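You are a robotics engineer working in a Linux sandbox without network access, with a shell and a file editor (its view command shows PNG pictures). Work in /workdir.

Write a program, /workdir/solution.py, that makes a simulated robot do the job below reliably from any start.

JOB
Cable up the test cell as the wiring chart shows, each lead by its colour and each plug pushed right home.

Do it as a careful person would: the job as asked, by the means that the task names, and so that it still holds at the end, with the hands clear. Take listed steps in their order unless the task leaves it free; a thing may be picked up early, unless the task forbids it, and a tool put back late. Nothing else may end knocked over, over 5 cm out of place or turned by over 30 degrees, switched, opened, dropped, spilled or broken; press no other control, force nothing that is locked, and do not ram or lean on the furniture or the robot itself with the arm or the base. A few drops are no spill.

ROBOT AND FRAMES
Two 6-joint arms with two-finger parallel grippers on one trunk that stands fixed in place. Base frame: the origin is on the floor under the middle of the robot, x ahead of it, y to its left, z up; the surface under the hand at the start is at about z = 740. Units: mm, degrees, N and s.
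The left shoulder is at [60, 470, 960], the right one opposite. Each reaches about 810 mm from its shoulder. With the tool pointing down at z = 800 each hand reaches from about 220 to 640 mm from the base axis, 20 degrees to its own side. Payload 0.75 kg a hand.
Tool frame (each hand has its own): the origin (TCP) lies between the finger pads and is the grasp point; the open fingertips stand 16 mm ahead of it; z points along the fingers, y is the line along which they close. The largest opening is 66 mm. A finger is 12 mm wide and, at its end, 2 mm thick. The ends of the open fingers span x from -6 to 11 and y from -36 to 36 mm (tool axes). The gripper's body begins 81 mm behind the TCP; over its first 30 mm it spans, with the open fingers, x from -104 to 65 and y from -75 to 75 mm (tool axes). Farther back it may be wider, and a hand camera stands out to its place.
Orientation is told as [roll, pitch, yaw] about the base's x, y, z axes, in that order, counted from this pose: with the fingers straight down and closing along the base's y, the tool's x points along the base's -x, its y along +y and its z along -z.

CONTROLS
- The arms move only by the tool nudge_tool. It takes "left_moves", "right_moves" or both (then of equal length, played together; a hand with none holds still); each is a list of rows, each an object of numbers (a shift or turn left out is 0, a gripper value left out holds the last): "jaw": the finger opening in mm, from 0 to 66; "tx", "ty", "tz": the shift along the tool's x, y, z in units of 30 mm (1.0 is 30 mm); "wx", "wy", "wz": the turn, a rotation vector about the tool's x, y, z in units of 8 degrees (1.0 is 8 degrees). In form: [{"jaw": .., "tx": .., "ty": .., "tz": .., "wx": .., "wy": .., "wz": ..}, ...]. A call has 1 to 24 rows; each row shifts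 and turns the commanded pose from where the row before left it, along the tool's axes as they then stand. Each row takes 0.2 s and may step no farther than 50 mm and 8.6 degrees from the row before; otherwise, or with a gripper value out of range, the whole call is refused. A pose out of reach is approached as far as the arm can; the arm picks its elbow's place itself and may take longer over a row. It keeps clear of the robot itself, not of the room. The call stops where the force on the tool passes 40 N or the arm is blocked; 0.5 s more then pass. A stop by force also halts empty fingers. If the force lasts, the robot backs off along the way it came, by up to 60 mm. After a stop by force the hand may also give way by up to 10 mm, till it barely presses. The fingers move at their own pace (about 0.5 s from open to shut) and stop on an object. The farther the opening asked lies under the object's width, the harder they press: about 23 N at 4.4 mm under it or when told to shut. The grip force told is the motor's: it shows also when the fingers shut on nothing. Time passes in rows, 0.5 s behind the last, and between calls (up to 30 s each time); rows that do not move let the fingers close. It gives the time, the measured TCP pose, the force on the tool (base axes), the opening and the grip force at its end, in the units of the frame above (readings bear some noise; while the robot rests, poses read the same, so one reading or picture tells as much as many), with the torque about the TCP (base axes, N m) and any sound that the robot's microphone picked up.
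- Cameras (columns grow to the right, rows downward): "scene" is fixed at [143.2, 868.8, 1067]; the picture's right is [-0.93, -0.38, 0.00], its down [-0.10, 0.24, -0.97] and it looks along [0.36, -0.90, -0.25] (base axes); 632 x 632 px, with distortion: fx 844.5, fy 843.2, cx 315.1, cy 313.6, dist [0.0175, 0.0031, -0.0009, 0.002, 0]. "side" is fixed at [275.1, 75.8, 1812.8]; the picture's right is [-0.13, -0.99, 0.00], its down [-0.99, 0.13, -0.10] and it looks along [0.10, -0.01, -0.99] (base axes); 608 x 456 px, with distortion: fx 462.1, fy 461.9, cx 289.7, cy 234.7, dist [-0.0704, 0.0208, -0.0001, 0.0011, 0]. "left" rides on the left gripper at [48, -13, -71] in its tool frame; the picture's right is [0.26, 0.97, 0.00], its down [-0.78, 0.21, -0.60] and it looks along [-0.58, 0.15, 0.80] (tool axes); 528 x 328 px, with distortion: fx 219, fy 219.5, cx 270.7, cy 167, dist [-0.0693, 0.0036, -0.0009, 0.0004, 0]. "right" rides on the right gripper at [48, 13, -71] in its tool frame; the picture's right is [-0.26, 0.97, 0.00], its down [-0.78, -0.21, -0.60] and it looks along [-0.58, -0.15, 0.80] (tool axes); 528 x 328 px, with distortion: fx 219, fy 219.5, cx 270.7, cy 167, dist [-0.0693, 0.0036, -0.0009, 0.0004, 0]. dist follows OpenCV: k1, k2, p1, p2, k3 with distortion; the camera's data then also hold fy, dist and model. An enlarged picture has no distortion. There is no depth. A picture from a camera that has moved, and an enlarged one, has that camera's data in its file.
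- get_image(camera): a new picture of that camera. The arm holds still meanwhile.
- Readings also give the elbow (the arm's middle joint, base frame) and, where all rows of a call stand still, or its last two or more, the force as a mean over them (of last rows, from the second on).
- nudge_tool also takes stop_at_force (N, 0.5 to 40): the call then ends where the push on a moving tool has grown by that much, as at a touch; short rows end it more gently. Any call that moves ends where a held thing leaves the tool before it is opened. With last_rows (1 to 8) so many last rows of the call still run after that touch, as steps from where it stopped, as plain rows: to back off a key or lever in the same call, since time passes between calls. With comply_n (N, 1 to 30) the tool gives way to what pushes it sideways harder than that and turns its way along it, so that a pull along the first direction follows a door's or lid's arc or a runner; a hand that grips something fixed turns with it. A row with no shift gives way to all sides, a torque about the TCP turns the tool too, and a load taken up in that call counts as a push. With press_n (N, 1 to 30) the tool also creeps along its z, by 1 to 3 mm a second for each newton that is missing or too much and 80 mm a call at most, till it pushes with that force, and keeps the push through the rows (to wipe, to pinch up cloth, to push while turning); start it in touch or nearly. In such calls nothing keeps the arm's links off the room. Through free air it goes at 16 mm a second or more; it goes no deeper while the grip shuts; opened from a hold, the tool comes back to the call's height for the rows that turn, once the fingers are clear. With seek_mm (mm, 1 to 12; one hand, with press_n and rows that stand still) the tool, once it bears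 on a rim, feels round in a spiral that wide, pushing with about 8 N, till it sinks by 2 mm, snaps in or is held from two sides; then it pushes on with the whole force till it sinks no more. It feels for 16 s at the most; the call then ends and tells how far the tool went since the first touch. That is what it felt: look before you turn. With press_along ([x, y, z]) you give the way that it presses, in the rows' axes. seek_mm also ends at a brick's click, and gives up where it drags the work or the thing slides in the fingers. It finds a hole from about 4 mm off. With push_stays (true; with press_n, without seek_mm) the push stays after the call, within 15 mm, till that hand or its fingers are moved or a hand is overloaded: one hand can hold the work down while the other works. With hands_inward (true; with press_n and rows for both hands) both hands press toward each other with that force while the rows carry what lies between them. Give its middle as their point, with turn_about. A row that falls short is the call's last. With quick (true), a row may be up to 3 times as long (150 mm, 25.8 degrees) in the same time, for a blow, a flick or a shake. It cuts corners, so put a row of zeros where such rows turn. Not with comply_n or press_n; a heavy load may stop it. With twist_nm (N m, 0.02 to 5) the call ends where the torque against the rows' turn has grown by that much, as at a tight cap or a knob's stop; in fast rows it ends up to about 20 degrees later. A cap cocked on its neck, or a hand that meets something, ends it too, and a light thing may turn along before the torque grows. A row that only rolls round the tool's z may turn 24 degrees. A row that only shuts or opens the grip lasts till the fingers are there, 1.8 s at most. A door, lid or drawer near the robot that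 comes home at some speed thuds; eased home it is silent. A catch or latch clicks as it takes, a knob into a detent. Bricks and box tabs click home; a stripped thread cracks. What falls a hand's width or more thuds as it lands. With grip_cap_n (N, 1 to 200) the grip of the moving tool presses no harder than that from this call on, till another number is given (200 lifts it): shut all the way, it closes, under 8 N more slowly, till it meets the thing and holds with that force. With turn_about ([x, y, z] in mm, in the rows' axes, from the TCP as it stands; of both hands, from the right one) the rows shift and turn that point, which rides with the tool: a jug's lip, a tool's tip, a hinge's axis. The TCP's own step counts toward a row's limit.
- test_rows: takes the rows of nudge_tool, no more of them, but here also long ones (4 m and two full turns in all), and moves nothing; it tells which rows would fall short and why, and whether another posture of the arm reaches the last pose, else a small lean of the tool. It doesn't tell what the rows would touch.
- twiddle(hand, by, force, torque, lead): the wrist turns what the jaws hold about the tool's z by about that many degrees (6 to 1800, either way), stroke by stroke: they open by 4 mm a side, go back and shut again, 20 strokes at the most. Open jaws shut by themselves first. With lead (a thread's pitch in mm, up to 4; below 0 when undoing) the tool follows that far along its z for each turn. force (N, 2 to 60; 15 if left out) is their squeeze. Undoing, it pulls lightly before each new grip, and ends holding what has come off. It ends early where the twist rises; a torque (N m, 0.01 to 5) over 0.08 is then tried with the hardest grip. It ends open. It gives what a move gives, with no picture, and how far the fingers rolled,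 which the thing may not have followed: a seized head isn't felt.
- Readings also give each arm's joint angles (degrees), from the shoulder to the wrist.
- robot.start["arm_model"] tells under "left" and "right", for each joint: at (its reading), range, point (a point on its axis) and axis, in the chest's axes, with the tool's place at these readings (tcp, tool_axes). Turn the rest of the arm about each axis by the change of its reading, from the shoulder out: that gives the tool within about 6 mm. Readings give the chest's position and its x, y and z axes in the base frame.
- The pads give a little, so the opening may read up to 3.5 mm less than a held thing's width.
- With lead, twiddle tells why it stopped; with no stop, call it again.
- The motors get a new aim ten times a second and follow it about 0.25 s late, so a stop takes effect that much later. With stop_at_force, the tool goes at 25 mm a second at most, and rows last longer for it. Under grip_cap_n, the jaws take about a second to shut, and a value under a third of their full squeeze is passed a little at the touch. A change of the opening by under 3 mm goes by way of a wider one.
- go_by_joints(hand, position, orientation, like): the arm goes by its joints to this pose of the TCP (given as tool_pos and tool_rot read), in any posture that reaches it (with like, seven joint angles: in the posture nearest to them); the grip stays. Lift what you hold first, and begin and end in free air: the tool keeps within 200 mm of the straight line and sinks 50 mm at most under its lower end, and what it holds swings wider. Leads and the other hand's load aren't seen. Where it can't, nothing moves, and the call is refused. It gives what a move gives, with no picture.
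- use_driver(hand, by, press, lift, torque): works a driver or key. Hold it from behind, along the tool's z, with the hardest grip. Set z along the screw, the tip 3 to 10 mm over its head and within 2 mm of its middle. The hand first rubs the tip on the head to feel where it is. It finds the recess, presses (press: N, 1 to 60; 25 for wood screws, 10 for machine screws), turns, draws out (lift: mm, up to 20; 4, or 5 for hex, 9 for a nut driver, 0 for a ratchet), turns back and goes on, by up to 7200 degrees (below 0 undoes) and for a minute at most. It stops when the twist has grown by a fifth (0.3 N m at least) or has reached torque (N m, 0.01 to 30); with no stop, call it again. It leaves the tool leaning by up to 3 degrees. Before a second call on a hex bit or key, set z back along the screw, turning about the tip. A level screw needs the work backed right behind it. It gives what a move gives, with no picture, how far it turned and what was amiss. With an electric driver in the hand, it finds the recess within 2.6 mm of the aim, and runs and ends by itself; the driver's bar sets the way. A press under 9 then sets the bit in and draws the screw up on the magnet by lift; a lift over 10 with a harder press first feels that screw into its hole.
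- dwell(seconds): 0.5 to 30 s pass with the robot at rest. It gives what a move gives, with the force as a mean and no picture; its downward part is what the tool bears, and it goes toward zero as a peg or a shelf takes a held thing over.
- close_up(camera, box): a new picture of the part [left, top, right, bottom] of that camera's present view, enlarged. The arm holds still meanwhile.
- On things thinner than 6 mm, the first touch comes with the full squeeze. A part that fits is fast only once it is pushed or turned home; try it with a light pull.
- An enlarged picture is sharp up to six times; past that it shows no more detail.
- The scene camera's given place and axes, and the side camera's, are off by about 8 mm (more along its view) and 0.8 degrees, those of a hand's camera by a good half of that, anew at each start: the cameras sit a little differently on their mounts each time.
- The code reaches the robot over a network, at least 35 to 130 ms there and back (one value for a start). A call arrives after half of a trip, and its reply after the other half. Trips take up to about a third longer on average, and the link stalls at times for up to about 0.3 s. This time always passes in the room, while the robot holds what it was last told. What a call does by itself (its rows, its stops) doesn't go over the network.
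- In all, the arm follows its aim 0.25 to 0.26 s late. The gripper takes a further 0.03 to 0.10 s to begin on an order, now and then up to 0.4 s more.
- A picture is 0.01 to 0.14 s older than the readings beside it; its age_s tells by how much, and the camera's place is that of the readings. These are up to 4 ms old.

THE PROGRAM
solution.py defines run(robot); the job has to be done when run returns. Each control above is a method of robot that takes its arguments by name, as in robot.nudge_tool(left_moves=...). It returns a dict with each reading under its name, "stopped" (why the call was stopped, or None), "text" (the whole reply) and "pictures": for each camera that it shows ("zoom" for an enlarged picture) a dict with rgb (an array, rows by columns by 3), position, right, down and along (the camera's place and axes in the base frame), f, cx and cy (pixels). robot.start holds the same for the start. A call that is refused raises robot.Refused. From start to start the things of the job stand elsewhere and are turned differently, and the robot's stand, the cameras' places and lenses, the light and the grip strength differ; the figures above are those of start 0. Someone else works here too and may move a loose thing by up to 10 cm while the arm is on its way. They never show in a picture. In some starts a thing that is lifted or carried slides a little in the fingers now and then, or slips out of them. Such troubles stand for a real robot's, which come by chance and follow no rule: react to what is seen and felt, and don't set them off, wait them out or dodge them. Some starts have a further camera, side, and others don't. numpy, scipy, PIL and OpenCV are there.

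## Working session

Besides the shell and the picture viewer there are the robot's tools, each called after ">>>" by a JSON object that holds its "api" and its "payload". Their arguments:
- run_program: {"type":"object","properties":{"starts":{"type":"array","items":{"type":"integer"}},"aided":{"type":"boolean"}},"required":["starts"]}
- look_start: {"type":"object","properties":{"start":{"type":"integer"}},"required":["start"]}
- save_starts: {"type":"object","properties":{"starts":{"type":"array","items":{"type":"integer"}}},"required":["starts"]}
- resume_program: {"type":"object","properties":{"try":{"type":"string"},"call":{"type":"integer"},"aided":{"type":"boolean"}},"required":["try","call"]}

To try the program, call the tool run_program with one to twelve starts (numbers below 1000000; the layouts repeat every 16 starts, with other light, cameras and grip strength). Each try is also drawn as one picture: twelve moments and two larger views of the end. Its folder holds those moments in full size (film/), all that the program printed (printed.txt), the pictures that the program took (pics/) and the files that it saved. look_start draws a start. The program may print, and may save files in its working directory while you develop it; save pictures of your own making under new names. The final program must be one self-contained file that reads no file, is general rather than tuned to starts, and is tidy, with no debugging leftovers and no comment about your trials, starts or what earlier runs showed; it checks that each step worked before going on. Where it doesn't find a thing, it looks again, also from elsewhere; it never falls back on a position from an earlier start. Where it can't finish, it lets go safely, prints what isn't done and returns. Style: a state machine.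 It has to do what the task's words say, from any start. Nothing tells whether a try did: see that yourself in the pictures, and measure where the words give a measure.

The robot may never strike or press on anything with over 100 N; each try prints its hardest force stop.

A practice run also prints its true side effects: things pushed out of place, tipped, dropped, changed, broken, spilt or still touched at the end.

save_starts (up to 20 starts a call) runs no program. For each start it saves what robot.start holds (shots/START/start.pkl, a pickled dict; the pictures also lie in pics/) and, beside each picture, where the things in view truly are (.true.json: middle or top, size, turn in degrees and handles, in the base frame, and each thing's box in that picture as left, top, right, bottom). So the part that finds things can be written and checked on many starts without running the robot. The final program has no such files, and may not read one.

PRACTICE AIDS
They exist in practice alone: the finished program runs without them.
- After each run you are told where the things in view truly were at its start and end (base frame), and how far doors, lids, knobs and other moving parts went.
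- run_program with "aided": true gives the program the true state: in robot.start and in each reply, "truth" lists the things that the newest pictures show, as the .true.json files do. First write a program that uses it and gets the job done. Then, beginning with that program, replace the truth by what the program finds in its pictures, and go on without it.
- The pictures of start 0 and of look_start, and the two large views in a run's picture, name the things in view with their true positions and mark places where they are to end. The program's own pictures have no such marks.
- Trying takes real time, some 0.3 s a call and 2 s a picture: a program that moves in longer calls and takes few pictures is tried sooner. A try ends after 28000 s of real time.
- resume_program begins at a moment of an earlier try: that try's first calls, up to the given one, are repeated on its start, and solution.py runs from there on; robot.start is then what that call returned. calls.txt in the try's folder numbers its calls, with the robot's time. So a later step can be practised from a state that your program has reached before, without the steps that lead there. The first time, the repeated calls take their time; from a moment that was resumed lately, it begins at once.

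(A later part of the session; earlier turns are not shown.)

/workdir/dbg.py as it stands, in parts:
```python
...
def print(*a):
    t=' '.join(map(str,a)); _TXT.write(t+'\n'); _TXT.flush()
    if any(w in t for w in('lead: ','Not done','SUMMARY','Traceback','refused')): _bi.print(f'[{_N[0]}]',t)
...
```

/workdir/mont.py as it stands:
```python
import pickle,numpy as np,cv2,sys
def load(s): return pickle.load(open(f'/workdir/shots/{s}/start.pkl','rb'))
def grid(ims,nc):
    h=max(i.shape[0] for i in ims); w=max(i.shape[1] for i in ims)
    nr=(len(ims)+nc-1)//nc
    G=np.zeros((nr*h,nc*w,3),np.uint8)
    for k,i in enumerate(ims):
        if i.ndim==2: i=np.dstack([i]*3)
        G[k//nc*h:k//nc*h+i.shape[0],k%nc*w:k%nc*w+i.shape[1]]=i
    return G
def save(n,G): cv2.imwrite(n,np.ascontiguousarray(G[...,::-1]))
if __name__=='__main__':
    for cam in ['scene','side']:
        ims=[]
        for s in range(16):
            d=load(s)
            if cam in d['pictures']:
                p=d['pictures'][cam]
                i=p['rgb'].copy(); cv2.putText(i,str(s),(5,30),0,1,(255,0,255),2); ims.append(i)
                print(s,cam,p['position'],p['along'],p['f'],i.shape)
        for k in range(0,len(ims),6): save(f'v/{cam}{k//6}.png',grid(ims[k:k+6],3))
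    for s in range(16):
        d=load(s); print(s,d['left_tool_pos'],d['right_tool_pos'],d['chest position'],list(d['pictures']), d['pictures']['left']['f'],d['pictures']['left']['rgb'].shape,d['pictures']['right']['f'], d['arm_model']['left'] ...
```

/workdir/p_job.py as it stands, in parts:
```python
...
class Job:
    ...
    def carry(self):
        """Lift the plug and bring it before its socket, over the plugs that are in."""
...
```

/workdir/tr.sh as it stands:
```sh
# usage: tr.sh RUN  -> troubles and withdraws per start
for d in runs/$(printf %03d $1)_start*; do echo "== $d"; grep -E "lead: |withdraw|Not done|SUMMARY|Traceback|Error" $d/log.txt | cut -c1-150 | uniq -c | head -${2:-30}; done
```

>>> {"api": "run_program", "payload": {"starts": [48,51,52,53,54,55,56,57,58,59,60,61]}}

```text
start 48: the program ran to its end; ended at 545 s after 408 calls; force stops 0; side effects: none; picture: runs/031_start48/film.png
truly, at the start (base frame, mm): red lead middle [357.0, 366.0, 743.0]; red plug middle [487.0, 315.0, 747.0], turned -130.0 degrees; red plug middle [429.0, 246.0, 747.0], turned -130.0 degrees; green lead middle [361.0, 183.0, 743.0]; green plug middle [500.0, 170.0, 747.0], turned -114.0 degrees; green plug middle [464.0, 88.0, 747.0], turned -114.0 degrees; white lead middle [326.0, -5.0, 743.0]; white plug middle [466.0, 1.0, 746.0], turned -106.0 degrees; white plug middle [441.0, -85.0, 746.0], turned -106.0 degrees; yellow lead middle [278.0, -182.0, 743.0]; yellow plug middle [410.0, -228.0, 746.0], turned -128.0 degrees; yellow plug middle [355.0, -299.0, 746.0], turned -128.0 degrees
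truly, at the end (base frame, mm): red lead middle [426.0, 193.0, 758.0]; red plug middle [566.0, 326.0, 780.0], turned -98.0 degrees; red plug middle [523.0, 25.0, 780.0], turned -98.0 degrees; green lead middle [408.0, 144.0, 755.0]; green plug middle [547.0, 198.0, 780.0], turned -98.0 degrees; green plug middle [530.0, 79.0, 780.0], turned -98.0 degrees; white lead middle [369.0, -119.0, 756.0]; white plug middle [506.0, -89.0, 780.0], turned -98.0 degrees; white plug middle [490.0, -203.0, 780.0], turned -98.0 degrees; yellow lead middle [379.0, -196.0, 758.0]; yellow plug middle [514.0, -35.0, 780.0], turned -98.0 degrees; yellow plug middle [465.0, -378.0, 780.0], turned -98.0 degrees
[408] SUMMARY home 8 picks 8 pushes 8 calls 408 real 910 cpu 36

start 51: the program ran to its end; ended at 572 s after 400 calls; force stops 0; side effects: none; picture: runs/031_start51/film.png
truly, at the start (base frame, mm): red lead middle [343.0, 380.0, 743.0]; red plug middle [479.0, 345.0, 747.0], turned -123.0 degrees; red plug middle [430.0, 270.0, 747.0], turned -123.0 degrees; green lead middle [322.0, 155.0, 743.0]; green plug middle [456.0, 199.0, 747.0], turned -91.0 degrees; green plug middle [454.0, 109.0, 747.0], turned -91.0 degrees; white lead middle [256.0, -60.0, 743.0]; white plug middle [373.0, 18.0, 746.0], turned -75.0 degrees; white plug middle [396.0, -69.0, 746.0], turned -75.0 degrees; yellow lead middle [271.0, -342.0, 743.0]; yellow plug middle [378.0, -251.0, 746.0], turned -68.0 degrees; yellow plug middle [411.0, -334.0, 746.0], turned -68.0 degrees
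truly, at the end (base frame, mm): red lead middle [424.0, 191.0, 758.0]; red plug middle [566.0, 326.0, 780.0], turned -98.0 degrees; red plug middle [522.0, 24.0, 780.0], turned -98.0 degrees; green lead middle [409.0, 148.0, 755.0]; green plug middle [547.0, 198.0, 780.0], turned -98.0 degrees; green plug middle [530.0, 79.0, 780.0], turned -98.0 degrees; white lead middle [367.0, -133.0, 755.0]; white plug middle [506.0, -89.0, 780.0], turned -98.0 degrees; white plug middle [490.0, -203.0, 780.0], turned -98.0 degrees; yellow lead middle [378.0, -194.0, 758.0]; yellow plug middle [514.0, -35.0, 780.0], turned -98.0 degrees; yellow plug middle [465.0, -378.0, 780.0], turned -98.0 degrees
[400] SUMMARY home 8 picks 8 pushes 8 calls 400 real 912 cpu 36

start 52: the program ran to its end; ended at 562 s after 398 calls; force stops 0; side effects: none; picture: runs/031_start52/film.png
truly, at the start (base frame, mm): red lead middle [359.0, 254.0, 743.0]; red plug middle [497.0, 281.0, 747.0], turned -98.0 degrees; red plug middle [484.0, 192.0, 747.0], turned -98.0 degrees; green lead middle [261.0, 32.0, 744.0]; green plug middle [385.0, 99.0, 747.0], turned -80.0 degrees; green plug middle [395.0, 10.0, 748.0], turned -76.0 degrees; white lead middle [337.0, -119.0, 744.0]; white plug middle [463.0, -59.0, 746.0], turned -83.0 degrees; white plug middle [473.0, -148.0, 746.0], turned -85.0 degrees; yellow lead middle [289.0, -207.0, 744.0]; yellow plug middle [429.0, -193.0, 746.0], turned -102.0 degrees; yellow plug middle [410.0, -282.0, 746.0], turned -104.0 degrees
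truly, at the end (base frame, mm): red lead middle [426.0, 196.0, 756.0]; red plug middle [566.0, 326.0, 780.0], turned -98.0 degrees; red plug middle [523.0, 24.0, 780.0], turned -98.0 degrees; green lead middle [415.0, 115.0, 758.0]; green plug middle [547.0, 197.0, 779.0], turned -97.0 degrees; green plug middle [530.0, 79.0, 780.0], turned -98.0 degrees; white lead middle [388.0, -85.0, 757.0]; white plug middle [506.0, -89.0, 780.0], turned -98.0 degrees; white plug middle [490.0, -203.0, 780.0], turned -98.0 degrees; yellow lead middle [380.0, -194.0, 758.0]; yellow plug middle [515.0, -35.0, 780.0], turned -98.0 degrees; yellow plug middle [465.0, -378.0, 780.0], turned -98.0 degrees
[398] SUMMARY home 8 picks 8 pushes 8 calls 398 real 942 cpu 37

start 53: the program ran to its end; ended at 582 s after 422 calls; force stops 0; side effects: none; picture: runs/031_start53/film.png
truly, at the start (base frame, mm): red lead middle [344.0, 225.0, 744.0]; red plug middle [457.0, 300.0, 747.0], turned -80.0 degrees; red plug middle [486.0, 213.0, 747.0], turned -72.0 degrees; green lead middle [298.0, 186.0, 743.0]; green plug middle [432.0, 163.0, 748.0], turned -116.0 degrees; green plug middle [397.0, 80.0, 747.0], turned -117.0 degrees; white lead middle [281.0, -59.0, 743.0]; white plug middle [398.0, 18.0, 746.0], turned -76.0 degrees; white plug middle [421.0, -69.0, 746.0], turned -76.0 degrees; yellow lead middle [306.0, -239.0, 743.0]; yellow plug middle [439.0, -285.0, 746.0], turned -128.0 degrees; yellow plug middle [384.0, -356.0, 746.0], turned -128.0 degrees
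truly, at the end (base frame, mm): red lead middle [427.0, 199.0, 758.0]; red plug middle [566.0, 326.0, 780.0], turned -98.0 degrees; red plug middle [522.0, 24.0, 779.0], turned -97.0 degrees; green lead middle [408.0, 140.0, 755.0]; green plug middle [547.0, 197.0, 781.0], turned -97.0 degrees; green plug middle [530.0, 79.0, 780.0], turned -98.0 degrees; white lead middle [369.0, -126.0, 755.0]; white plug middle [506.0, -89.0, 780.0], turned -98.0 degrees; white plug middle [490.0, -203.0, 780.0], turned -98.0 degrees; yellow lead middle [379.0, -188.0, 760.0]; yellow plug middle [515.0, -35.0, 780.0], turned -98.0 degrees; yellow plug middle [465.0, -378.0, 780.0], turned -98.0 degrees
[372] red lead: the plug is not right home
[422] SUMMARY home 8 picks 8 pushes 9 calls 422 real 987 cpu 43

start 54: the program ran to its end; ended at 581 s after 434 calls; force stops 0; side effects: none; picture: runs/031_start54/film.png
truly, at the start (base frame, mm): red lead middle [333.0, 312.0, 744.0]; red plug middle [444.0, 398.0, 747.0], turned -71.0 degrees; red plug middle [474.0, 314.0, 747.0], turned -71.0 degrees; green lead middle [331.0, 200.0, 744.0]; green plug middle [461.0, 153.0, 747.0], turned -127.0 degrees; green plug middle [408.0, 79.0, 747.0], turned -128.0 degrees; white lead middle [328.0, -82.0, 743.0]; white plug middle [461.0, -127.0, 746.0], turned -127.0 degrees; white plug middle [406.0, -199.0, 746.0], turned -127.0 degrees; yellow lead middle [278.0, -260.0, 743.0]; yellow plug middle [419.0, -266.0, 746.0], turned -111.0 degrees; yellow plug middle [386.0, -350.0, 746.0], turned -111.0 degrees
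truly, at the end (base frame, mm): red lead middle [425.0, 190.0, 756.0]; red plug middle [566.0, 326.0, 780.0], turned -98.0 degrees; red plug middle [523.0, 24.0, 780.0], turned -98.0 degrees; green lead middle [408.0, 145.0, 756.0]; green plug middle [547.0, 198.0, 780.0], turned -98.0 degrees; green plug middle [530.0, 79.0, 780.0], turned -98.0 degrees; white lead middle [371.0, -118.0, 755.0]; white plug middle [506.0, -89.0, 780.0], turned -98.0 degrees; white plug middle [490.0, -203.0, 780.0], turned -98.0 degrees; yellow lead middle [378.0, -189.0, 759.0]; yellow plug middle [514.0, -35.0, 780.0], turned -98.0 degrees; yellow plug middle [465.0, -378.0, 780.0], turned -98.0 degrees
[434] SUMMARY home 8 picks 8 pushes 9 calls 434 real 913 cpu 39

start 55: the program ran to its end; ended at 542 s after 404 calls; force stops 0; side effects: none; picture: runs/031_start55/film.png
truly, at the start (base frame, mm): red lead middle [363.0, 340.0, 743.0]; red plug middle [503.0, 329.0, 747.0], turned -113.0 degrees; red plug middle [467.0, 246.0, 747.0], turned -113.0 degrees; green lead middle [340.0, 102.0, 743.0]; green plug middle [452.0, 186.0, 747.0], turned -72.0 degrees; green plug middle [480.0, 100.0, 747.0], turned -72.0 degrees; white lead middle [290.0, -119.0, 743.0]; white plug middle [432.0, -113.0, 746.0], turned -108.0 degrees; white plug middle [405.0, -199.0, 747.0], turned -109.0 degrees; yellow lead middle [266.0, -209.0, 744.0]; yellow plug middle [398.0, -256.0, 746.0], turned -128.0 degrees; yellow plug middle [343.0, -327.0, 746.0], turned -128.0 degrees
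truly, at the end (base frame, mm): red lead middle [424.0, 190.0, 758.0]; red plug middle [566.0, 326.0, 780.0], turned -98.0 degrees; red plug middle [522.0, 25.0, 779.0], turned -98.0 degrees; green lead middle [409.0, 145.0, 756.0]; green plug middle [547.0, 198.0, 780.0], turned -98.0 degrees; green plug middle [530.0, 79.0, 780.0], turned -98.0 degrees; white lead middle [407.0, -76.0, 761.0]; white plug middle [506.0, -89.0, 780.0], turned -98.0 degrees; white plug middle [490.0, -203.0, 780.0], turned -99.0 degrees; yellow lead middle [380.0, -201.0, 760.0]; yellow plug middle [514.0, -35.0, 780.0], turned -98.0 degrees; yellow plug middle [465.0, -378.0, 780.0], turned -98.0 degrees
[404] SUMMARY home 8 picks 8 pushes 8 calls 404 real 866 cpu 39

start 56: the program ran to its end; ended at 629 s after 439 calls; force stops 0; side effects: none; picture: runs/031_start56/film.png
truly, at the start (base frame, mm): red lead middle [325.0, 325.0, 743.0]; red plug middle [453.0, 381.0, 747.0], turned -85.0 degrees; red plug middle [461.0, 291.0, 747.0], turned -85.0 degrees; green lead middle [307.0, 79.0, 745.0]; green plug middle [443.0, 109.0, 747.0], turned -95.0 degrees; green plug middle [435.0, 20.0, 747.0], turned -98.0 degrees; white lead middle [315.0, -45.0, 743.0]; white plug middle [455.0, -45.0, 746.0], turned -108.0 degrees; white plug middle [427.0, -130.0, 746.0], turned -108.0 degrees; yellow lead middle [276.0, -299.0, 743.0]; yellow plug middle [378.0, -203.0, 746.0], turned -66.0 degrees; yellow plug middle [416.0, -285.0, 746.0], turned -66.0 degrees
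truly, at the end (base frame, mm): red lead middle [424.0, 189.0, 758.0]; red plug middle [566.0, 326.0, 780.0], turned -98.0 degrees; red plug middle [522.0, 24.0, 779.0], turned -98.0 degrees; green lead middle [419.0, 179.0, 755.0]; green plug middle [547.0, 198.0, 780.0], turned -98.0 degrees; green plug middle [530.0, 79.0, 780.0], turned -98.0 degrees; white lead middle [372.0, -112.0, 755.0]; white plug middle [506.0, -89.0, 780.0], turned -98.0 degrees; white plug middle [490.0, -203.0, 780.0], turned -98.0 degrees; yellow lead middle [379.0, -194.0, 760.0]; yellow plug middle [514.0, -35.0, 780.0], turned -98.0 degrees; yellow plug middle [465.0, -378.0, 780.0], turned -98.0 degrees
[384] red lead: the plug is not right home
[439] SUMMARY home 8 picks 8 pushes 9 calls 439 real 930 cpu 35

start 57: the program ran to its end; ended at 518 s after 392 calls; force stops 0; side effects: none; picture: runs/031_start57/film.png
truly, at the start (base frame, mm): red lead middle [378.0, 314.0, 743.0]; red plug middle [471.0, 402.0, 747.0], turned -66.0 degrees; red plug middle [526.0, 339.0, 747.0], turned -66.0 degrees; green lead middle [314.0, 139.0, 743.0]; green plug middle [445.0, 169.0, 747.0], turned -97.0 degrees; green plug middle [444.0, 79.0, 747.0], turned -98.0 degrees; white lead middle [333.0, -135.0, 744.0]; white plug middle [439.0, -49.0, 746.0], turned -66.0 degrees; white plug middle [477.0, -131.0, 746.0], turned -67.0 degrees; yellow lead middle [265.0, -277.0, 743.0]; yellow plug middle [395.0, -232.0, 747.0], turned -96.0 degrees; yellow plug middle [399.0, -332.0, 746.0], turned -92.0 degrees
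truly, at the end (base frame, mm): red lead middle [425.0, 190.0, 758.0]; red plug middle [566.0, 326.0, 780.0], turned -98.0 degrees; red plug middle [523.0, 25.0, 780.0], turned -98.0 degrees; green lead middle [411.0, 151.0, 755.0]; green plug middle [547.0, 198.0, 780.0], turned -98.0 degrees; green plug middle [530.0, 79.0, 780.0], turned -98.0 degrees; white lead middle [370.0, -118.0, 756.0]; white plug middle [506.0, -89.0, 780.0], turned -98.0 degrees; white plug middle [490.0, -203.0, 781.0], turned -98.0 degrees; yellow lead middle [379.0, -194.0, 756.0]; yellow plug middle [514.0, -35.0, 780.0], turned -98.0 degrees; yellow plug middle [465.0, -378.0, 780.0], turned -98.0 degrees
[392] SUMMARY home 8 picks 8 pushes 8 calls 392 real 813 cpu 34

start 58: the program ran to its end; ended at 616 s after 458 calls; force stops 0; side effects: none; picture: runs/031_start58/film.png
truly, at the start (base frame, mm): red lead middle [344.0, 344.0, 743.0]; red plug middle [476.0, 392.0, 747.0], turned -89.0 degrees; red plug middle [478.0, 302.0, 747.0], turned -89.0 degrees; green lead middle [337.0, 123.0, 743.0]; green plug middle [465.0, 183.0, 747.0], turned -84.0 degrees; green plug middle [474.0, 93.0, 747.0], turned -84.0 degrees; white lead middle [276.0, -1.0, 744.0]; white plug middle [413.0, -33.0, 746.0], turned -123.0 degrees; white plug middle [365.0, -109.0, 746.0], turned -123.0 degrees; yellow lead middle [271.0, -349.0, 743.0]; yellow plug middle [381.0, -262.0, 746.0], turned -70.0 degrees; yellow plug middle [411.0, -346.0, 746.0], turned -70.0 degrees
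truly, at the end (base frame, mm): red lead middle [424.0, 191.0, 758.0]; red plug middle [566.0, 326.0, 780.0], turned -98.0 degrees; red plug middle [522.0, 25.0, 780.0], turned -99.0 degrees; green lead middle [410.0, 151.0, 755.0]; green plug middle [547.0, 197.0, 780.0], turned -98.0 degrees; green plug middle [530.0, 79.0, 780.0], turned -98.0 degrees; white lead middle [370.0, -121.0, 755.0]; white plug middle [506.0, -89.0, 780.0], turned -98.0 degrees; white plug middle [490.0, -203.0, 779.0], turned -98.0 degrees; yellow lead middle [378.0, -188.0, 759.0]; yellow plug middle [514.0, -35.0, 780.0], turned -98.0 degrees; yellow plug middle [465.0, -378.0, 780.0], turned -98.0 degrees
[408] white lead: the plug is not right home
[458] SUMMARY home 8 picks 8 pushes 10 calls 458 real 966 cpu 38

start 59: the program ran to its end; ended at 557 s after 404 calls; force stops 0; side effects: none; picture: runs/031_start59/film.png
truly, at the start (base frame, mm): red lead middle [350.0, 305.0, 743.0]; red plug middle [480.0, 357.0, 747.0], turned -87.0 degrees; red plug middle [485.0, 267.0, 747.0], turned -87.0 degrees; green lead middle [337.0, 92.0, 743.0]; green plug middle [436.0, 191.0, 747.0], turned -64.0 degrees; green plug middle [476.0, 110.0, 747.0], turned -64.0 degrees; white lead middle [287.0, -168.0, 743.0]; white plug middle [387.0, -70.0, 746.0], turned -65.0 degrees; white plug middle [425.0, -151.0, 746.0], turned -65.0 degrees; yellow lead middle [287.0, -258.0, 745.0]; yellow plug middle [424.0, -284.0, 746.0], turned -122.0 degrees; yellow plug middle [380.0, -364.0, 746.0], turned -119.0 degrees
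truly, at the end (base frame, mm): red lead middle [424.0, 191.0, 758.0]; red plug middle [566.0, 326.0, 780.0], turned -98.0 degrees; red plug middle [522.0, 25.0, 780.0], turned -99.0 degrees; green lead middle [409.0, 146.0, 755.0]; green plug middle [548.0, 198.0, 780.0], turned -98.0 degrees; green plug middle [530.0, 79.0, 780.0], turned -98.0 degrees; white lead middle [368.0, -125.0, 755.0]; white plug middle [506.0, -89.0, 780.0], turned -98.0 degrees; white plug middle [490.0, -203.0, 780.0], turned -98.0 degrees; yellow lead middle [380.0, -188.0, 760.0]; yellow plug middle [514.0, -35.0, 780.0], turned -98.0 degrees; yellow plug middle [465.0, -378.0, 780.0], turned -98.0 degrees
[404] SUMMARY home 8 picks 8 pushes 8 calls 404 real 889 cpu 39

start 60: the program ran to its end; ended at 611 s after 437 calls; force stops 0; side effects: none; picture: runs/031_start60/film.png
truly, at the start (base frame, mm): red lead middle [300.0, 381.0, 743.0]; red plug middle [425.0, 316.0, 747.0], turned -136.0 degrees; red plug middle [359.0, 254.0, 747.0], turned -136.0 degrees; green lead middle [315.0, 101.0, 743.0]; green plug middle [441.0, 160.0, 747.0], turned -84.0 degrees; green plug middle [452.0, 71.0, 747.0], turned -83.0 degrees; white lead middle [331.0, -89.0, 743.0]; white plug middle [467.0, -56.0, 746.0], turned -95.0 degrees; white plug middle [459.0, -146.0, 746.0], turned -95.0 degrees; yellow lead middle [273.0, -262.0, 743.0]; yellow plug middle [407.0, -221.0, 746.0], turned -92.0 degrees; yellow plug middle [405.0, -311.0, 746.0], turned -92.0 degrees
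truly, at the end (base frame, mm): red lead middle [421.0, 186.0, 758.0]; red plug middle [566.0, 326.0, 780.0], turned -98.0 degrees; red plug middle [522.0, 24.0, 780.0], turned -98.0 degrees; green lead middle [424.0, 179.0, 756.0]; green plug middle [547.0, 198.0, 780.0], turned -98.0 degrees; green plug middle [530.0, 79.0, 780.0], turned -98.0 degrees; white lead middle [371.0, -119.0, 755.0]; white plug middle [506.0, -89.0, 780.0], turned -98.0 degrees; white plug middle [490.0, -203.0, 780.0], turned -98.0 degrees; yellow lead middle [378.0, -189.0, 759.0]; yellow plug middle [514.0, -35.0, 780.0], turned -98.0 degrees; yellow plug middle [465.0, -378.0, 780.0], turned -98.0 degrees
[437] SUMMARY home 8 picks 8 pushes 10 calls 437 real 924 cpu 37

start 61: the program ran to its end; ended at 614 s after 469 calls; force stops 0; side effects: none; picture: runs/031_start61/film.png
truly, at the start (base frame, mm): red lead middle [315.0, 361.0, 743.0]; red plug middle [452.0, 333.0, 747.0], turned -120.0 degrees; red plug middle [406.0, 255.0, 747.0], turned -120.0 degrees; green lead middle [374.0, 116.0, 743.0]; green plug middle [511.0, 145.0, 747.0], turned -97.0 degrees; green plug middle [500.0, 55.0, 747.0], turned -97.0 degrees; white lead middle [334.0, -111.0, 743.0]; white plug middle [471.0, -136.0, 746.0], turned -119.0 degrees; white plug middle [428.0, -215.0, 746.0], turned -119.0 degrees; yellow lead middle [273.0, -307.0, 743.0]; yellow plug middle [407.0, -266.0, 746.0], turned -91.0 degrees; yellow plug middle [404.0, -356.0, 746.0], turned -91.0 degrees
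truly, at the end (base frame, mm): red lead middle [421.0, 187.0, 757.0]; red plug middle [566.0, 326.0, 780.0], turned -98.0 degrees; red plug middle [522.0, 25.0, 780.0], turned -98.0 degrees; green lead middle [424.0, 179.0, 756.0]; green plug middle [547.0, 198.0, 780.0], turned -98.0 degrees; green plug middle [530.0, 79.0, 780.0], turned -98.0 degrees; white lead middle [371.0, -122.0, 755.0]; white plug middle [506.0, -89.0, 780.0], turned -98.0 degrees; white plug middle [490.0, -203.0, 780.0], turned -98.0 degrees; yellow lead middle [378.0, -188.0, 759.0]; yellow plug middle [514.0, -35.0, 780.0], turned -98.0 degrees; yellow plug middle [465.0, -378.0, 780.0], turned -98.0 degrees
[469] SUMMARY home 8 picks 8 pushes 12 calls 469 real 970 cpu 39
```

```bash
cd /workdir; cat > gaps.py <<'E'
from dev import *
import collections
R=collections.defaultdict(list)
for run in sys.argv[1:]:
  for d in sorted(glob.glob(f'runs/{int(run):03d}_*')):
    L=pickle.load(open(d+'/log.pkl','rb')); S=collections.defaultdict(list)
    for t,n,k in L['log']:
        if t=='gap': S[(k['colour'],k['socket'][0][:4])].append(None if k['gap'] is None else round(float(k['gap']),1))
    for key,v in S.items():
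        R[key].append(v[0] if v[0] is not None else 9)
        if None in v or max(v)>0.95: print(d[5:],key,v)
for key,v in sorted(R.items()): print(key,np.sort(v))
E
python3 gaps.py 31; sh tr.sh 31 | grep -v SUMM; grep -A14 -m1 "heard" runs/031_start48/log.txt | cut -c1-150 | head -8; grep -A40 "not right home" runs/031_start58/log.txt | cut -c1-170
```

```text
031_start53 ('red', 'cont') [1.4, 1.2]
031_start56 ('red', 'cont') [1.3, 0.9]
031_start58 ('white', 'cell') [1.1, 0.8]
('green', 'cont') [-0.1 -0.1 -0.  -0.   0.1  0.1  0.3  0.3  0.5  0.7  0.7  0.7]
('green', 'enab') [-0.2 -0.1 -0.   0.   0.1  0.1  0.1  0.1  0.3  0.4  0.6  0.8]
('red', 'cont') [0.2 0.2 0.4 0.4 0.4 0.5 0.6 0.6 0.6 0.7 1.3 1.4]
('red', 'stop') [-0.1  0.   0.1  0.1  0.2  0.2  0.2  0.3  0.3  0.3  0.4  0.4]
('white', 'cell') [0.1 0.2 0.2 0.4 0.4 0.4 0.5 0.5 0.5 0.5 0.6 1.1]
('white', 'cont') [0.1 0.2 0.2 0.2 0.2 0.3 0.3 0.3 0.3 0.4 0.6 0.7]
('yellow', 'cont') [-0.1 -0.   0.   0.  -0.   0.1  0.1  0.2  0.2  0.2  0.2  0.4]
('yellow', 'netw') [-0.2 -0.1 -0.1  0.  -0.  -0.   0.   0.1  0.1  0.1  0.2  0.6]
== runs/031_start48
== runs/031_start51
== runs/031_start52
== runs/031_start53
      1 red lead: the plug is not right home
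== runs/031_start54
      1 [130] withdraw white  t=171.6
== runs/031_start55
== runs/031_start56
      1 red lead: the plug is not right home
== runs/031_start57
== runs/031_start58
      1 [324] withdraw red  t=446.3
      1 white lead: the plug is not right home
== runs/031_start59
== runs/031_start60
      1 [135] withdraw yellow  t=186.0
      1 [155] withdraw yellow  t=210.4
== runs/031_start61
      1 [171] withdraw yellow  t=225.2
      1 [190] withdraw yellow  t=247.1
      1 [246] withdraw yellow  t=322.7
      1 [305] withdraw green  t=398.2
   [100] {} F [-16.8  -1.6  -4.8] gap 13.9 ['heard: snap'] 
   [100] bear 18 nose [12.25  0.98 -0.55] [ 0.  -0.3  0.4] F [-16.4  -4.2  -4.7] M [ 0.07  0.41 -0.08]
[100] seat yellow  t=123.3
   [101] bear 21 nose [13.01  0.99 -0.44] [-0.2 -0.2  0.2] F [-27.4  -7.    2.8] M [ 0.11  0.05 -0.01]
   [102] bear 21 nose [13.01  0.99 -0.44] [-0.2 -0.2  0.2] F [-27.5  -6.5   0.5] M [0.1  0.07 0.03]
   [103] bear 0 nose [12.84  0.58 -0.27] [-0.3 -0.1  0.1] F [-1.   0.6  2.5] M [ 0.    0.   -0.02]
[103] release yellow  t=127.6
   [104] jaw 33 32.9 F [ 1.4  0.2 -0.9]
white lead: the plug is not right home
[408] grasp white  t=557.0
   [409] step to [ 481. -200.  818.] miss [-0.61 -1.01 -0.78 -0.24 -0.16  0.04] F [-4.7 -4.1  3. ] 30.0
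   [410] plug 1.0 [ 501.58 -203.66  779.92   -0.35    0.38   -8.66] in hand [  0.4    1.07 -23.06  -0.16   0.13  -0.1 ] 
   [411] step to [ 481. -201.  807.] miss [ 1.57  0.12  1.09  0.14 -0.06 -0.36] F [-4.5 -5.1  2.6] 30.0
   [412] adv to [ 481. -201.  795.] miss [-0.15 -0.11 -0.88  0.25  0.11 -0.14] F [-1.1 -0.2  3. ] 30.0
   [413] plug 0.96 [ 501.94 -203.25  780.09   -0.14   -0.52   -8.51] in hand [ 0.45  0.5   0.78 -0.34 -1.02  0.29] 
   [414] jaw 0 16.2 F [-0.9 -0.5  3.1]
[414] push white ('cell camera', 'USB') t=564.8
   [415] bear 0 nose [10.2   0.09 -0.23] [ 0.3 -0.1  0. ] F [-6.5 -6.   4. ] M [ 0.13 -0.21  0.06]
   [416] bear 3 nose [10.26  0.17 -0.29] [ 0.2  0.  -0. ] F [-9.6 -7.7  4.9] M [ 0.24 -0.1  -0.01]
   [417] bear 6 nose [10.33  0.26 -0.3 ] [-0.   0.   0.1] F [-10.2  -5.5   5.1] M [ 0.12  0.04 -0.11]
   [418] bear 9 nose [10.31  0.36 -0.3 ] [-0.   0.   0.1] F [-11.1  -5.5   4.7] M [-0.18  0.16 -0.12]
   [419] bear 12 nose [10.52  0.57 -0.29] [-0.  -0.2 -0.1] F [-12.2  -4.9   4.4] M [ 0.09  0.22 -0.15]
   [420] bear 15 nose [10.52  0.63 -0.39] [-0.1 -0.2  0.1] F [-16.8  -6.6   4.4] M [-0.18  0.1  -0.04]
   [421] bear 18 nose [10.62  0.76 -0.39] [-0.1 -0.2  0.3] F [-16.9  -6.2   4.6] M [-0.23  0.29 -0.24]
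   [422] bear 21 nose [10.64  0.66 -0.39] [-0.1 -0.2  0.3] F [-16.6  -6.    5.5] M [-0.17  0.45 -0.28]
   [423] bear 24 nose [10.73  0.74 -0.39] [-0.2 -0.2  0.4] F [-23.9 -11.    4.6] M [-0.03  0.11 -0.03]
   [424] bear 27 nose [10.72  0.79 -0.39] [-0.2 -0.2  0.3] F [-23.4  -9.    4.6] M [-0.01  0.4  -0.2 ]
   [425] bear 30 nose [10.82  0.8  -0.49] [-0.2 -0.2  0.3] F [-24.   -7.    4.4] M [-0.12  0.54 -0.35]
   [426] bear 0 nose [10.44  0.7  -0.29] [-0.2 -0.2  0.4] F [0.1 1.  2.1] M [-0.09  0.09  0.01]
   [427] plug 1.0 [ 502.1  -203.53  779.97   -1.24   -0.35   -8.59] in hand [ 0.59 -0.05  0.92 -0.99 -1.64 -0.62] 
[427] release white  t=580.8
   [428] jaw 35 35.1 F [ 0.6  1.5 -0.9]
   [429] step to [ 471. -198.  839.] miss [ 0.36  0.71 -0.76  0.14  0.12 -0.11] F [ 7.4  5.9 -4.3] 35.1
[429] choose white  t=584.8
[429] inspect white  t=584.8
[429] check yellow ('network switch', '2') t=584.8
   [431] front network switch [ 0.02  0.56  0.79  0.13 -0.06  0.11] 5 / 23
   [432] plug 1.0 [ 477.32 -378.62  780.17    0.76    0.24   -8.26] in hand [ 15.82   0.03 -42.6    0.67   0.38  -0.13] ('SEAT', array([ 0.73,  0.41, -0.62,  0.61,  0.35,
   GAP yellow network switch -0.11220414240552323
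[432] inspect yellow  t=587.6
[432] check white ('cell camera', 'USB') t=587.6
   [434] front cell camera [-0.07  0.56 -0.04  0.01  0.35  0.11] 9 / 17
   [435] plug 1.0 [ 501.95 -203.57  779.78   -0.79    0.96   -8.47] in hand [ 16.91   0.82 -41.09  -1.01   0.96  -0.07] ('SEAT', array([-0.62,  0.38, -0.19, -0.87,  0.55,
   GAP white cell camera 0.8075861195085187
[435] inspect white  t=590.5
[435] check white ('controller', 'USB') t=590.5
   [437] front controller [ 0.37  0.36  0.5  -0.04 -0.    0.  ] 7 / 46
   [438] plug 1.0 [517.99 -89.73 780.19  -0.03   1.5   -8.51] in hand [ 17.2    0.97 -41.91  -0.19   1.42  -0.01] ('SEAT', array([-0.36,  0.33, -0.31, -0.11,  1.5 , -0.19
   GAP white controller 0.6692666781241174
```

```bash
cd /workdir; w(){ awk -v a=$2 -v b=$3 '{ if (match($0,/\[[0-9]+\]/)) {n=substr($0,RSTART+1,RLENGTH-2)+0; if(n>=a&&n<=b) print}}' runs/031_start$1/log.txt | cut -c1-165; echo; }; w 61 153 212; w 60 120 160
```

```text
   [153] step to [432. -27. 820.] miss [-0.43 -3.21 -5.63 -0.47  0.11 -0.44] F [ -6.6 -10.2   0.7] 14.0
[153] sight yellow  t=205.2
   [154] step nose [-45.52   4.46  -6.  ] turn [-0.76  0.26 -0.19] F [-5.4 -9.8  1.8] 14.0
   [155] step nose [-43.75  10.02   1.96] turn [ 0.09 -0.14 -0.24] F [ 1.6  2.1 -4. ] 14.0
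   [156] plug 1.0 [474.65 -23.18 782.51  -1.23   0.49  -9.15] in hand [ 0.53  0.08  1.64 -1.37  0.25 -0.09] 
   [157] front controller [-0.15  0.08  0.38 -0.04 -0.02 -0.03] 6 / 46
[157] align yellow  t=208.9
   [158] step nose [-26.17  -0.76   0.58] turn [-0.23 -0.35  0.05] F [ 9.3 12.2 -5.3] 14.0
   [159] front controller [-0.11 -0.05  0.15  0.05  0.   -0.  ] 3 / 46
   [160] adv nose [-14.16  -0.03  -2.68] turn [-0.64 -0.1   0.12] F [ -7.1 -10.5   2. ] 14.0
   [161] plug 1.0 [502.5  -37.77 777.78  -0.82   0.01  -8.81] in hand [ 0.44  0.09  1.69 -1.59  0.42 -0.16] 
   [162] front controller [ 0.48  0.08 -0.21  0.03 -0.07  0.  ] 3 / 46
   [163] adv nose [-7.78  0.32 -0.26] turn [-0.39  0.32 -0.33] F [-1.2 -2.4  1.7] 14.0
   [164] adv nose [-3.28 -2.86 -0.16] turn [-0.57  0.35 -0.43] F [-6.8 -9.2  2.5] 14.0
[164] push yellow ('controller', 'LAN') t=217.3
   [165] bear 0 nose [-0.44  0.37  1.13] [ 0.2 -0.1  0. ] F [-1.8 -2.2  2.4] M [-0.12  0.16 -0.14]
   [166] bear 0 nose [0.45 1.23 0.83] [ 0.2 -0.1  0.2] F [ -7.3 -13.1   2.5] M [ 0.1  -0.12  0.12]
   [167] bear 0 nose [0.44 1.33 0.73] [ 0.1 -0.1  0.3] F [-5.9 -7.6  2. ] M [-0.05 -0.02  0.02]
   [168] bear 0 nose [0.47 1.75 0.51] [ 0.3 -0.1  0.4] F [0.4 3.6 1.2] M [-0.18  0.1  -0.09]
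   [169] bear 3 nose [0.64 2.   0.1 ] [ 0.2 -0.1  0.6] F [-1.6  1.8  1.1] M [-0.22  0.02 -0.08]
   [170] bear 6 nose [0.65 2.11 0.27] [ 0.3 -0.2  0.6] F [-5.1 -2.8  1.3] M [ 0.11  0.11 -0.01]
   [171] bear 0 nose [0.54 2.13 0.28] [ 0.3 -0.2  0.5] F [-0.7 -1.9 -2.1] M [ 0.1  -0.06  0.11]
[171] withdraw yellow  t=225.2
   [172] step to [479. -33. 793.] miss [ 2.29  0.73  2.46  0.19 -0.24 -0.47] F [10.1 13.1 -4.7] 14.0
[172] sight yellow  t=227.6
   [173] step nose [-44.8   11.89   1.78] turn [ 0.4  -0.5   0.19] F [ 8.1 11.8 -6. ] 14.0
   [174] plug 1.0 [474.75 -21.22 781.89   0.55  -0.7   -8.44] in hand [ 0.55  0.1   1.62 -1.5   0.29  0.08] 
   [175] front controller [-0.19  0.21  0.13 -0.04 -0.02 -0.02] 6 / 46
[175] align yellow  t=229.9
   [176] step nose [-24.83   2.06   1.41] turn [ 0.48 -0.49  0.24] F [2.1 3.1 1.7] 14.0
   [177] front controller [-0.25  0.02 -0.15  0.02  0.01 -0.  ] 3 / 46
   [178] adv nose [-13.96   0.26   2.26] turn [ 0.03 -0.15 -0.05] F [ -8.5 -10.3   1.1] 14.0
   [179] plug 1.0 [502.77 -37.17 782.52   0.01  -0.11  -9.02] in hand [ 0.4   0.12  1.71 -1.55  0.43 -0.02] 
   [180] front controller [-0. -0. -0.  0.  0.  0.] 0 / 46
   [181] adv nose [-8.56 -1.98 -0.  ] turn [-0.17  0.12 -0.25] F [-7.4 -8.9  2.6] 14.0
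   [182] adv nose [-3.6   0.26  0.83] turn [ 0.06 -0.01 -0.01] F [-7.7 -9.9  2.2] 14.0
[182] push yellow ('controller', 'LAN') t=238.3
   [183] bear 0 nose [-1.52  0.5  -0.26] [ 0.1 -0.  -0.1] F [ -6.3 -11.6   1.8] M [ 0.09 -0.1   0.08]
   [184] bear 0 nose [ 0.09  0.66 -0.11] [ 0.1 -0.1  0. ] F [ -6.1 -11.5   2.3] M [ 0.16 -0.13  0.15]
   [185] bear 0 nose [ 0.9   1.86 -0.24] [0.  0.1 0.1] F [ -6.7 -13.    1.7] M [ 0.13 -0.11  0.1 ]
   [186] bear 0 nose [ 0.97  2.14 -0.28] [0.1 0.  0.1] F [0.1 2.4 1.9] M [-0.18  0.1  -0.1 ]
   [187] bear 0 nose [ 0.74 -0.03 -3.41] [-0.1  0.2  0.2] F [ 3.1  6.2 -0.2] M [-0.12  0.15 -0.12]
   [188] bear 3 nose [ 0.69 -0.34 -4.83] [-0.1  0.2  0.5] F [ 2.1  8.5 -1. ] M [-0.09  0.18 -0.12]
   [189] bear 6 nose [ 1.08 -0.54 -5.13] [-0.2 -0.1  0.5] F [-2.5  1.6  0.4] M [ 0.08 -0.16  0.06]
   [190] bear 0 nose [ 0.83 -0.76 -4.92] [-0.4 -0.1  0.6] F [-0.7  1.5 -1.3] M [-0.13  0.07 -0.07]
[190] withdraw yellow  t=247.1
   [191] step to [479. -35. 788.] miss [ 0.64 -1.19 -0.26  0.03 -0.11 -0.15] F [ 9.3 12.4 -4.9] 14.0
[191] sight yellow  t=249.5
   [192] step nose [-44.53  10.87   0.14] turn [ 0.23 -0.16  0.4 ] F [ 7.3 11.4 -5.7] 14.0
   [193] plug 1.0 [474.47 -22.03 780.25   0.34  -0.32  -8.3 ] in hand [ 0.53  0.11  1.64 -1.45  0.36  0.17] 
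   [194] front controller [ 0.06 -0.17  0.21 -0.07 -0.03 -0.02] 6 / 46
[194] align yellow  t=251.8
   [195] step nose [-26.1    1.22   1.43] turn [0.21 0.13 0.39] F [ 0.9  1.9 -4.4] 14.0
   [196] front controller [-0.06  0.06  0.1   0.01  0.01 -0.  ] 3 / 46
   [197] adv nose [-15.07  -0.16   0.33] turn [0.19 0.22 0.06] F [ -7.  -10.3   0.9] 14.0
   [198] plug 1.0 [501.6  -37.56 780.96  -0.04   0.22  -8.98] in hand [ 0.4   0.12  1.71 -1.62  0.46  0.02] 
   [199] front controller [-0. -0.  0. -0.  0. -0.] 0 / 46
   [200] adv nose [-8.08  0.21 -0.16] turn [ 0.02  0.35 -0.1 ] F [ -7.2 -11.5   1.9] 14.0
   [201] adv nose [-4.21  0.06 -0.21] turn [ 0.09  0.24 -0.16] F [-7.8 -9.9  1.8] 14.0
[201] push yellow ('controller', 'LAN') t=260.1
   [202] bear 0 nose [-3.72  0.2  -1.1 ] [-0.1  0.2 -0.2] F [ -5.8 -11.9   1.2] M [ 0.22 -0.06  0.07]
   [203] bear 3 nose [ 0.91 -1.79 -0.15] [-0.3 -0.2 -0.1] F [-5.4 -8.3  2.1] M [-0.05  0.1  -0.1 ]
   [204] bear 3 nose [ 3.45  0.23 -0.83] [-0.4 -0.2 -0.1] F [ -8.8 -14.3   1.9] M [ 0.14 -0.12  0.05]
   [205] bear 3 nose [ 3.66  0.23 -0.83] [-0.5 -0.2  0. ] F [ -8.6 -10.8   3.6] M [-0.09 -0.02 -0.07]
   [206] bear 6 nose [ 4.11  0.03 -0.94] [-0.6 -0.2  0.3] F [-10.2 -12.2   3.1] M [-0.17 -0.01 -0.1 ]
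   [207] bear 9 nose [ 4.81  0.03 -0.74] [-0.6 -0.2  0.3] F [-12.1 -11.5   1.7] M [-0.09  0.17 -0.14]
   [208] bear 12 nose [ 7.77  0.16 -0.96] [-0.3 -0.5  0.1] F [-4.8  3.2  2.5] M [-0.16  0.25 -0.24]
   [209] bear 12 nose [ 7.88  0.18 -0.89] [-0.3 -0.6  0.1] F [-15.7 -16.7   3.1] M [ 0.1  -0.02 -0.02]
   [210] bear 15 nose [ 8.09  0.17 -0.9 ] [-0.3 -0.6  0.2] F [-15.5 -13.8   2.8] M [-0.03  0.15 -0.1 ]
   [211] bear 18 nose [ 8.69  0.24 -0.68] [-0.4 -0.6  0.1] F [-17.3 -15.8   1.5] M [ 0.21  0.26 -0.14]
   [212] bear 21 nose [11.57  0.09 -0.71] [-0.6 -0.7  0.2] F [-17.5 -13.9  -0.4] M [ 0.06  0.27 -0.02]

   [120] step nose [-26.22  -4.06  -3.37] turn [-0.91  0.07 -0.27] F [ 4.4  6.4 -4.4] 14.0
   [121] front controller [-0.04  0.24  0.24 -0.03 -0.02  0.03] 4 / 46
   [122] adv nose [-13.41  -0.76  -0.01] turn [-0.23 -0.35  0.16] F [ -7.6 -11.3   1.5] 14.0
   [123] plug 1.0 [500.45 -37.04 780.56  -0.62  -0.3   -8.37] in hand [ 1.94 -0.02  1.42 -0.63 -0.51  0.02] 
   [124] front controller [-0.22 -0.01 -0.06  0.08 -0.07  0.01] 4 / 46
   [125] adv nose [-7.5   0.05 -0.73] turn [-0.33  0.2  -0.11] F [ -9.  -10.9   1.3] 14.0
   [126] adv nose [-2.69  0.51 -0.67] turn [ 0.08 -0.04 -0.17] F [-0.9 -1.4  1. ] 14.0
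[126] push yellow ('controller', 'LAN') t=174.5
   [127] bear 0 nose [ 0.14 -0.33  0.2 ] [ 0.1 -0.  -0.1] F [ -7.4 -12.3   1.8] M [ 0.04 -0.09  0.03]
   [128] bear 0 nose [1.11 1.4  0.86] [ 0.2 -0.   0.2] F [ -6.6 -12.2   1.5] M [ 0.14 -0.14  0.12]
   [129] bear 0 nose [1.15 1.6  0.29] [0.2 0.1 0.2] F [ -6.5 -10.2   1.9] M [-0.09 -0.04  0.01]
   [130] bear 0 nose [ 1.17  1.51 -0.01] [0.2 0.1 0.2] F [-4.8 -5.8  2.5] M [-0.14  0.01 -0.03]
   [131] bear 3 nose [ 1.32  2.15 -0.05] [ 0.3 -0.   0.3] F [-3.   1.   2.4] M [-0.17  0.08 -0.09]
   [132] bear 6 nose [1.33 2.27 0.02] [ 0.2 -0.1  0.4] F [-3.   4.9  0.8] M [-0.1   0.23 -0.16]
   [133] bear 9 nose [ 1.37  2.32 -0.41] [ 0.1 -0.2  0.6] F [-4.3  2.7  0.7] M [ 0.08  0.15 -0.03]
   [134] bear 12 nose [ 1.41  2.22 -0.34] [ 0.1 -0.3  0.6] F [-4.5  5.3 -0.4] M [-0.07  0.35 -0.14]
   [135] bear 0 nose [ 1.19  2.44 -0.27] [ 0.3 -0.4  0.3] F [ 2.4  3.9 -0.4] M [-0.1   0.16 -0.13]
[135] withdraw yellow  t=186.0
   [136] step to [475. -30. 793.] miss [ 0.56 -0.7  -1.    0.27 -0.08 -0.23] F [ 9.5 13.8 -4.2] 14.0
[136] sight yellow  t=188.4
   [137] step nose [-45.39  10.51  -0.67] turn [ 0.1  -0.26  0.16] F [ 8.5 13.  -4.9] 14.0
   [138] plug 1.0 [470.6  -21.23 779.56   0.16  -0.44  -8.27] in hand [ 2.09 -0.03  1.31 -0.68 -0.54  0.06] 
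   [139] front controller [ 0.32 -0.02 -0.04 -0.08 -0.06  0.05] 7 / 46
[139] align yellow  t=190.9
   [140] step nose [-26.39   0.02   1.39] turn [ 0.13 -0.07  0.16] F [ 3.8  7.6 -3.3] 14.0
   [141] front controller [-0.45  0.09  0.07 -0.01 -0.02  0.03] 6 / 46
   [142] adv nose [-12.97  -0.3    0.99] turn [ 0.13 -0.02  0.32] F [ -7.2 -11.2   1.7] 14.0
   [143] plug 1.0 [500.75 -36.66 781.45   0.08  -0.24  -8.1 ] in hand [ 2.04 -0.03  1.33 -0.72 -0.53  0.04] 
   [144] front controller [ 0.32 -0.16 -0.05  0.06 -0.07  0.01] 4 / 46
   [145] adv nose [-7.61  0.46  0.91] turn [0.04 0.09 0.28] F [ -8.3 -11.5   1.5] 14.0
   [146] adv nose [-4.16  0.76 -0.83] turn [0.04 0.1  0.28] F [-6.7 -9.4  1.4] 13.9
[146] push yellow ('controller', 'LAN') t=199.9
   [147] bear 0 nose [-1.5  -0.66 -0.81] [-0.1  0.2  0. ] F [ -5.6 -11.9   2. ] M [ 0.1  -0.1   0.13]
   [148] bear 0 nose [ 0.39  0.74 -0.03] [-0.1  0.2 -0.1] F [ -7.5 -12.9   1.6] M [ 0.1  -0.15  0.11]
   [149] bear 0 nose [0.92 1.21 0.27] [-0.1  0.2 -0.1] F [ -8.  -13.2   1.4] M [ 0.1  -0.13  0.15]
   [150] bear 0 nose [0.99 1.42 0.27] [-0.1  0.2 -0.1] F [-1.6 -1.4  2.8] M [-0.21  0.05 -0.11]
   [151] bear 0 nose [0.97 1.58 0.06] [ 0.   0.2 -0. ] F [0.  1.3 1.4] M [-0.21  0.06 -0.08]
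   [152] bear 0 nose [ 1.14  0.21 -2.31] [-0.1  0.3  0. ] F [ 2.6  7.8 -0.4] M [-0.14  0.11 -0.08]
   [153] bear 3 nose [ 1.25  0.27 -2.81] [-0.2  0.3  0.3] F [-0.   5.7 -0.2] M [-0.11  0.06 -0.08]
   [154] bear 6 nose [ 1.12  0.14 -3.58] [0.  0.1 0.2] F [-3.2  1.7  0.7] M [0.21 0.14 0.02]
   [155] bear 0 nose [ 0.91  0.27 -3.98] [0.  0.1 0.3] F [ 1.2  1.4 -1.6] M [ 0.07 -0.15  0.1 ]
[155] withdraw yellow  t=210.4
   [156] step to [475. -33. 789.] miss [ 0.77  1.25 -0.27  0.11  0.05  0.17] F [ 8.5 11.9 -5.8] 13.9
[156] sight yellow  t=212.9
   [157] step nose [-44.25   8.45   0.43] turn [-0.02 -0.01  0.15] F [ 8.7 12.5 -5.1] 13.9
   [158] plug 1.0 [471.49 -23.63 780.59  -0.19  -0.34  -8.19] in hand [ 2.11 -0.04  1.28 -0.94 -0.56  0.09] 
   [159] front controller [ 0.19  0.1   0.14 -0.07 -0.02  0.06] 7 / 46
[159] align yellow  t=215.3
   [160] step nose [-26.28  -1.12   0.6 ] turn [-0.18  0.16  0.15] F [ 4.   5.8 -3.6] 13.9
```

```bash
cd /workdir; grep -h "lead: " runs/02[3-9]*/log.txt runs/031*/log.txt | sed 's/^[a-z]* lead: //; s/[0-9]\+/N/' | sort | uniq -c; grep -l "not where it was seen" runs/0[23]*/log.txt; grep -l "slipped" runs/02*/log.txt runs/031*/log.txt; grep -c hand_over runs/0[23]*/log.txt | grep -v ":0"; python3 -c "
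import pickle
L=pickle.load(open('layouts.pkl','rb')); print(type(L)); print(str(L)[:600])"
```

```text
      3 no loose plug is to be seen
      4 the fingers shut to N mm, not on the plug alone
      1 the lead is held back
      7 the plug is not right home
      7 the plug is not where it was seen
      1 the plug sits askew in the fingers
      4 the plug slipped out
runs/025_start18/log.txt
runs/025_start20/log.txt
runs/025_start21/log.txt
runs/025_start23/log.txt
runs/028_start34/log.txt
runs/025_start18/log.txt
runs/025_start9/log.txt
runs/029_start49/log.txt
<class 'dict'>
{0: {'plugs': {('red', (487.0, 315.0, 747.0)): -40.0, ('red', (429.0, 246.0, 747.0)): -40.0, ('green', (500.0, 170.0, 747.0)): -24.0, ('green', (464.0, 88.0, 747.0)): -24.0, ('white', (466.0, 1.0, 746.0)): -16.0, ('white', (441.0, -85.0, 746.0)): -16.0, ('yellow', (410.0, -228.0, 746.0)): -38.0, ('yellow', (355.0, -299.0, 746.0)): -38.0}, 'sh': [60.0, 470.0, 0.0], 'shr': [60.0, -470.0, 0.0], 'chest': [-0.2, -0.1, 960.0], 'ctrl': (0.5181394815444946, array([[ 9.78147601e-01,  2.07626755e-01,  1.08812572e-02,
         5.33990977e+02],
       [-2.07911691e-01,  9.76807083e-01,  5.11922900e-02,
  
```

```bash
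cd /workdir; cat > moved.py <<'E'
from dev import *
LY=pickle.load(open('layouts.pkl','rb'))
for d in sorted(glob.glob('runs/02[3-9]_*')+glob.glob('runs/03[1-9]_*')):
    try: L=pickle.load(open(d+'/log.pkl','rb'))
    except Exception: continue
    st=int(d.split('start')[1])%16; seen=set(); out=[]
    for t,n,k in L['log']:
        if t=='plug' and k['state']=='approach' and k['share']>.74:
            c=carry(k['T'],(-13.5,0,0))
            dist=min(np.linalg.norm(np.array(p[:2])-c[:2]) for col,p in LY[st]['plugs'] if col==k['colour'])
            out.append(f"{k['colour'][0]}{dist:.0f}")
    print(d[5:],' '.join(out))
E
python3 moved.py | cut -c1-110
```

```text
023_start0 y8 g4 r10 y16 w10 w9 r13 g30 g30
023_start12 w2 y1 w3 y4 g1 r3 g25 g25 r8 r283 r282 r70 r70 r67 r78 r67 r68
023_start8 w3 y5 w4 y4 g8 g11 r9 r12 r278 r278 r45 r44 r46 r44
023_start9 y5 w3 w3 y8 w5 w18
025_start11 w12 w11 y28 y12 g9 r9 g8 r13
025_start13 w5 w4 y4 y3 g5 r4 g6 r11
025_start16 y8 g6 r7 r7 g25 g25 y13 w10 w12
025_start18 y6 w7 w7 y5 r7 r8 g53 g47 g133 g50 g69 w38
025_start20 w3 y3 w3 y57 y57 r6 g4 g3 g82 r6 w54
025_start21 w24 w26 y19 y19 g9 r9 r9 g68 g68
025_start23 w2 y2 y2 r5 w146 g4 r4 g3
025_start9 y6 w7 g28 g25 r24 r33 w5 y8 w8
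026_start18 
027_start18 
028_start22 w12 w12 y11 y11 g10 g9 r6 r12
028_start24 w7 y6 w7 y3 g10 g9 r10 r13
028_start25 y6 w8 y8 w8 g29 g25 r24 r34
028_start26 w1 w1 y2 y8 g4 g3 r3 r9
028_start27 w12 w11 y28 y12 g9 r10 g8 r14
028_start28 w3 y2 w3 y1 g3 r5 g4 r7
028_start29 w5 w4 y4 y3 g6 r5 g7 r11
028_start30 w2 w2 y2 y9 g9 g8 r9 r8
028_start31 y4 w3 w2 y3 g4 r5 g4 r3
028_start33 w12 w12 y10 g7 g9 r5 r12 y12
028_start34 y6 w7 w6 y5 r7 r7 g55 g47 g133 g44 g5 y20 w55
028_start35 y9 g10 r8 g11 r12 w12 w12 y10
029_start32 y8 g5 r7 r7 g32 g33 y14 w10 w12
029_start36 y5 r6 g4 r7 g67 w12 w11 y3 w3
029_start37 w23 w26 y18 y19 g9 r10 r7 g20
029_start38 w12 w12 y12 y12 g11 r10 r14 g8 g8
029_start39 w2 y2 g4 r4 g3 r8 r7 w2 y40 y40
029_start40 y7 g9 g7 r10 r12 w7 y6 w7
029_start41 y6 w7 y8 w8 g29 g25 r24 r34
029_start43 w12 y11 y12 w7 g9 r11 g9 r13
029_start47 y3 g5 r6 w2 y3 w2 r5 g5
029_start49 w12 w11 y10 g8 r4 g8 r5 y12 y20 y27
029_start50 y5 w7 g7 r8 w34 w33 y4 g11 r7
029_start66 y6 w7 g6 r7 w35 w34 y5 g8 r6
031_start48 y9 g5 r7 y14 w10 w12 r7 g36 g34
031_start51 y9 g8 r7 g9 r11 r11 w11 y10 w13
031_start52 y3 r6 g4 r6 g67 w10 w10 y3 w3
031_start53 w24 w26 y19 y19 g9 r10 r7 g31
031_start54 w13 w12 y12 y11 g10 r11 r14 g8 g7
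031_start55 w2 y2 g3 r4 g2 r6 r5 w2 y36 y36
031_start56 y7 g8 g6 r9 r12 w7 y6 w7
031_start57 y6 w7 y8 w8 g29 g25 r24 r33
031_start58 w1 w1 y1 y8 g4 g3 r3 r10
031_start59 w13 y12 y13 w8 g9 r11 g9 r14
031_start60 w4 y2 w3 y1 g3 r4 g5 r7
031_start61 w6 w5 y4 y2 g5 r4 g6 r11
```

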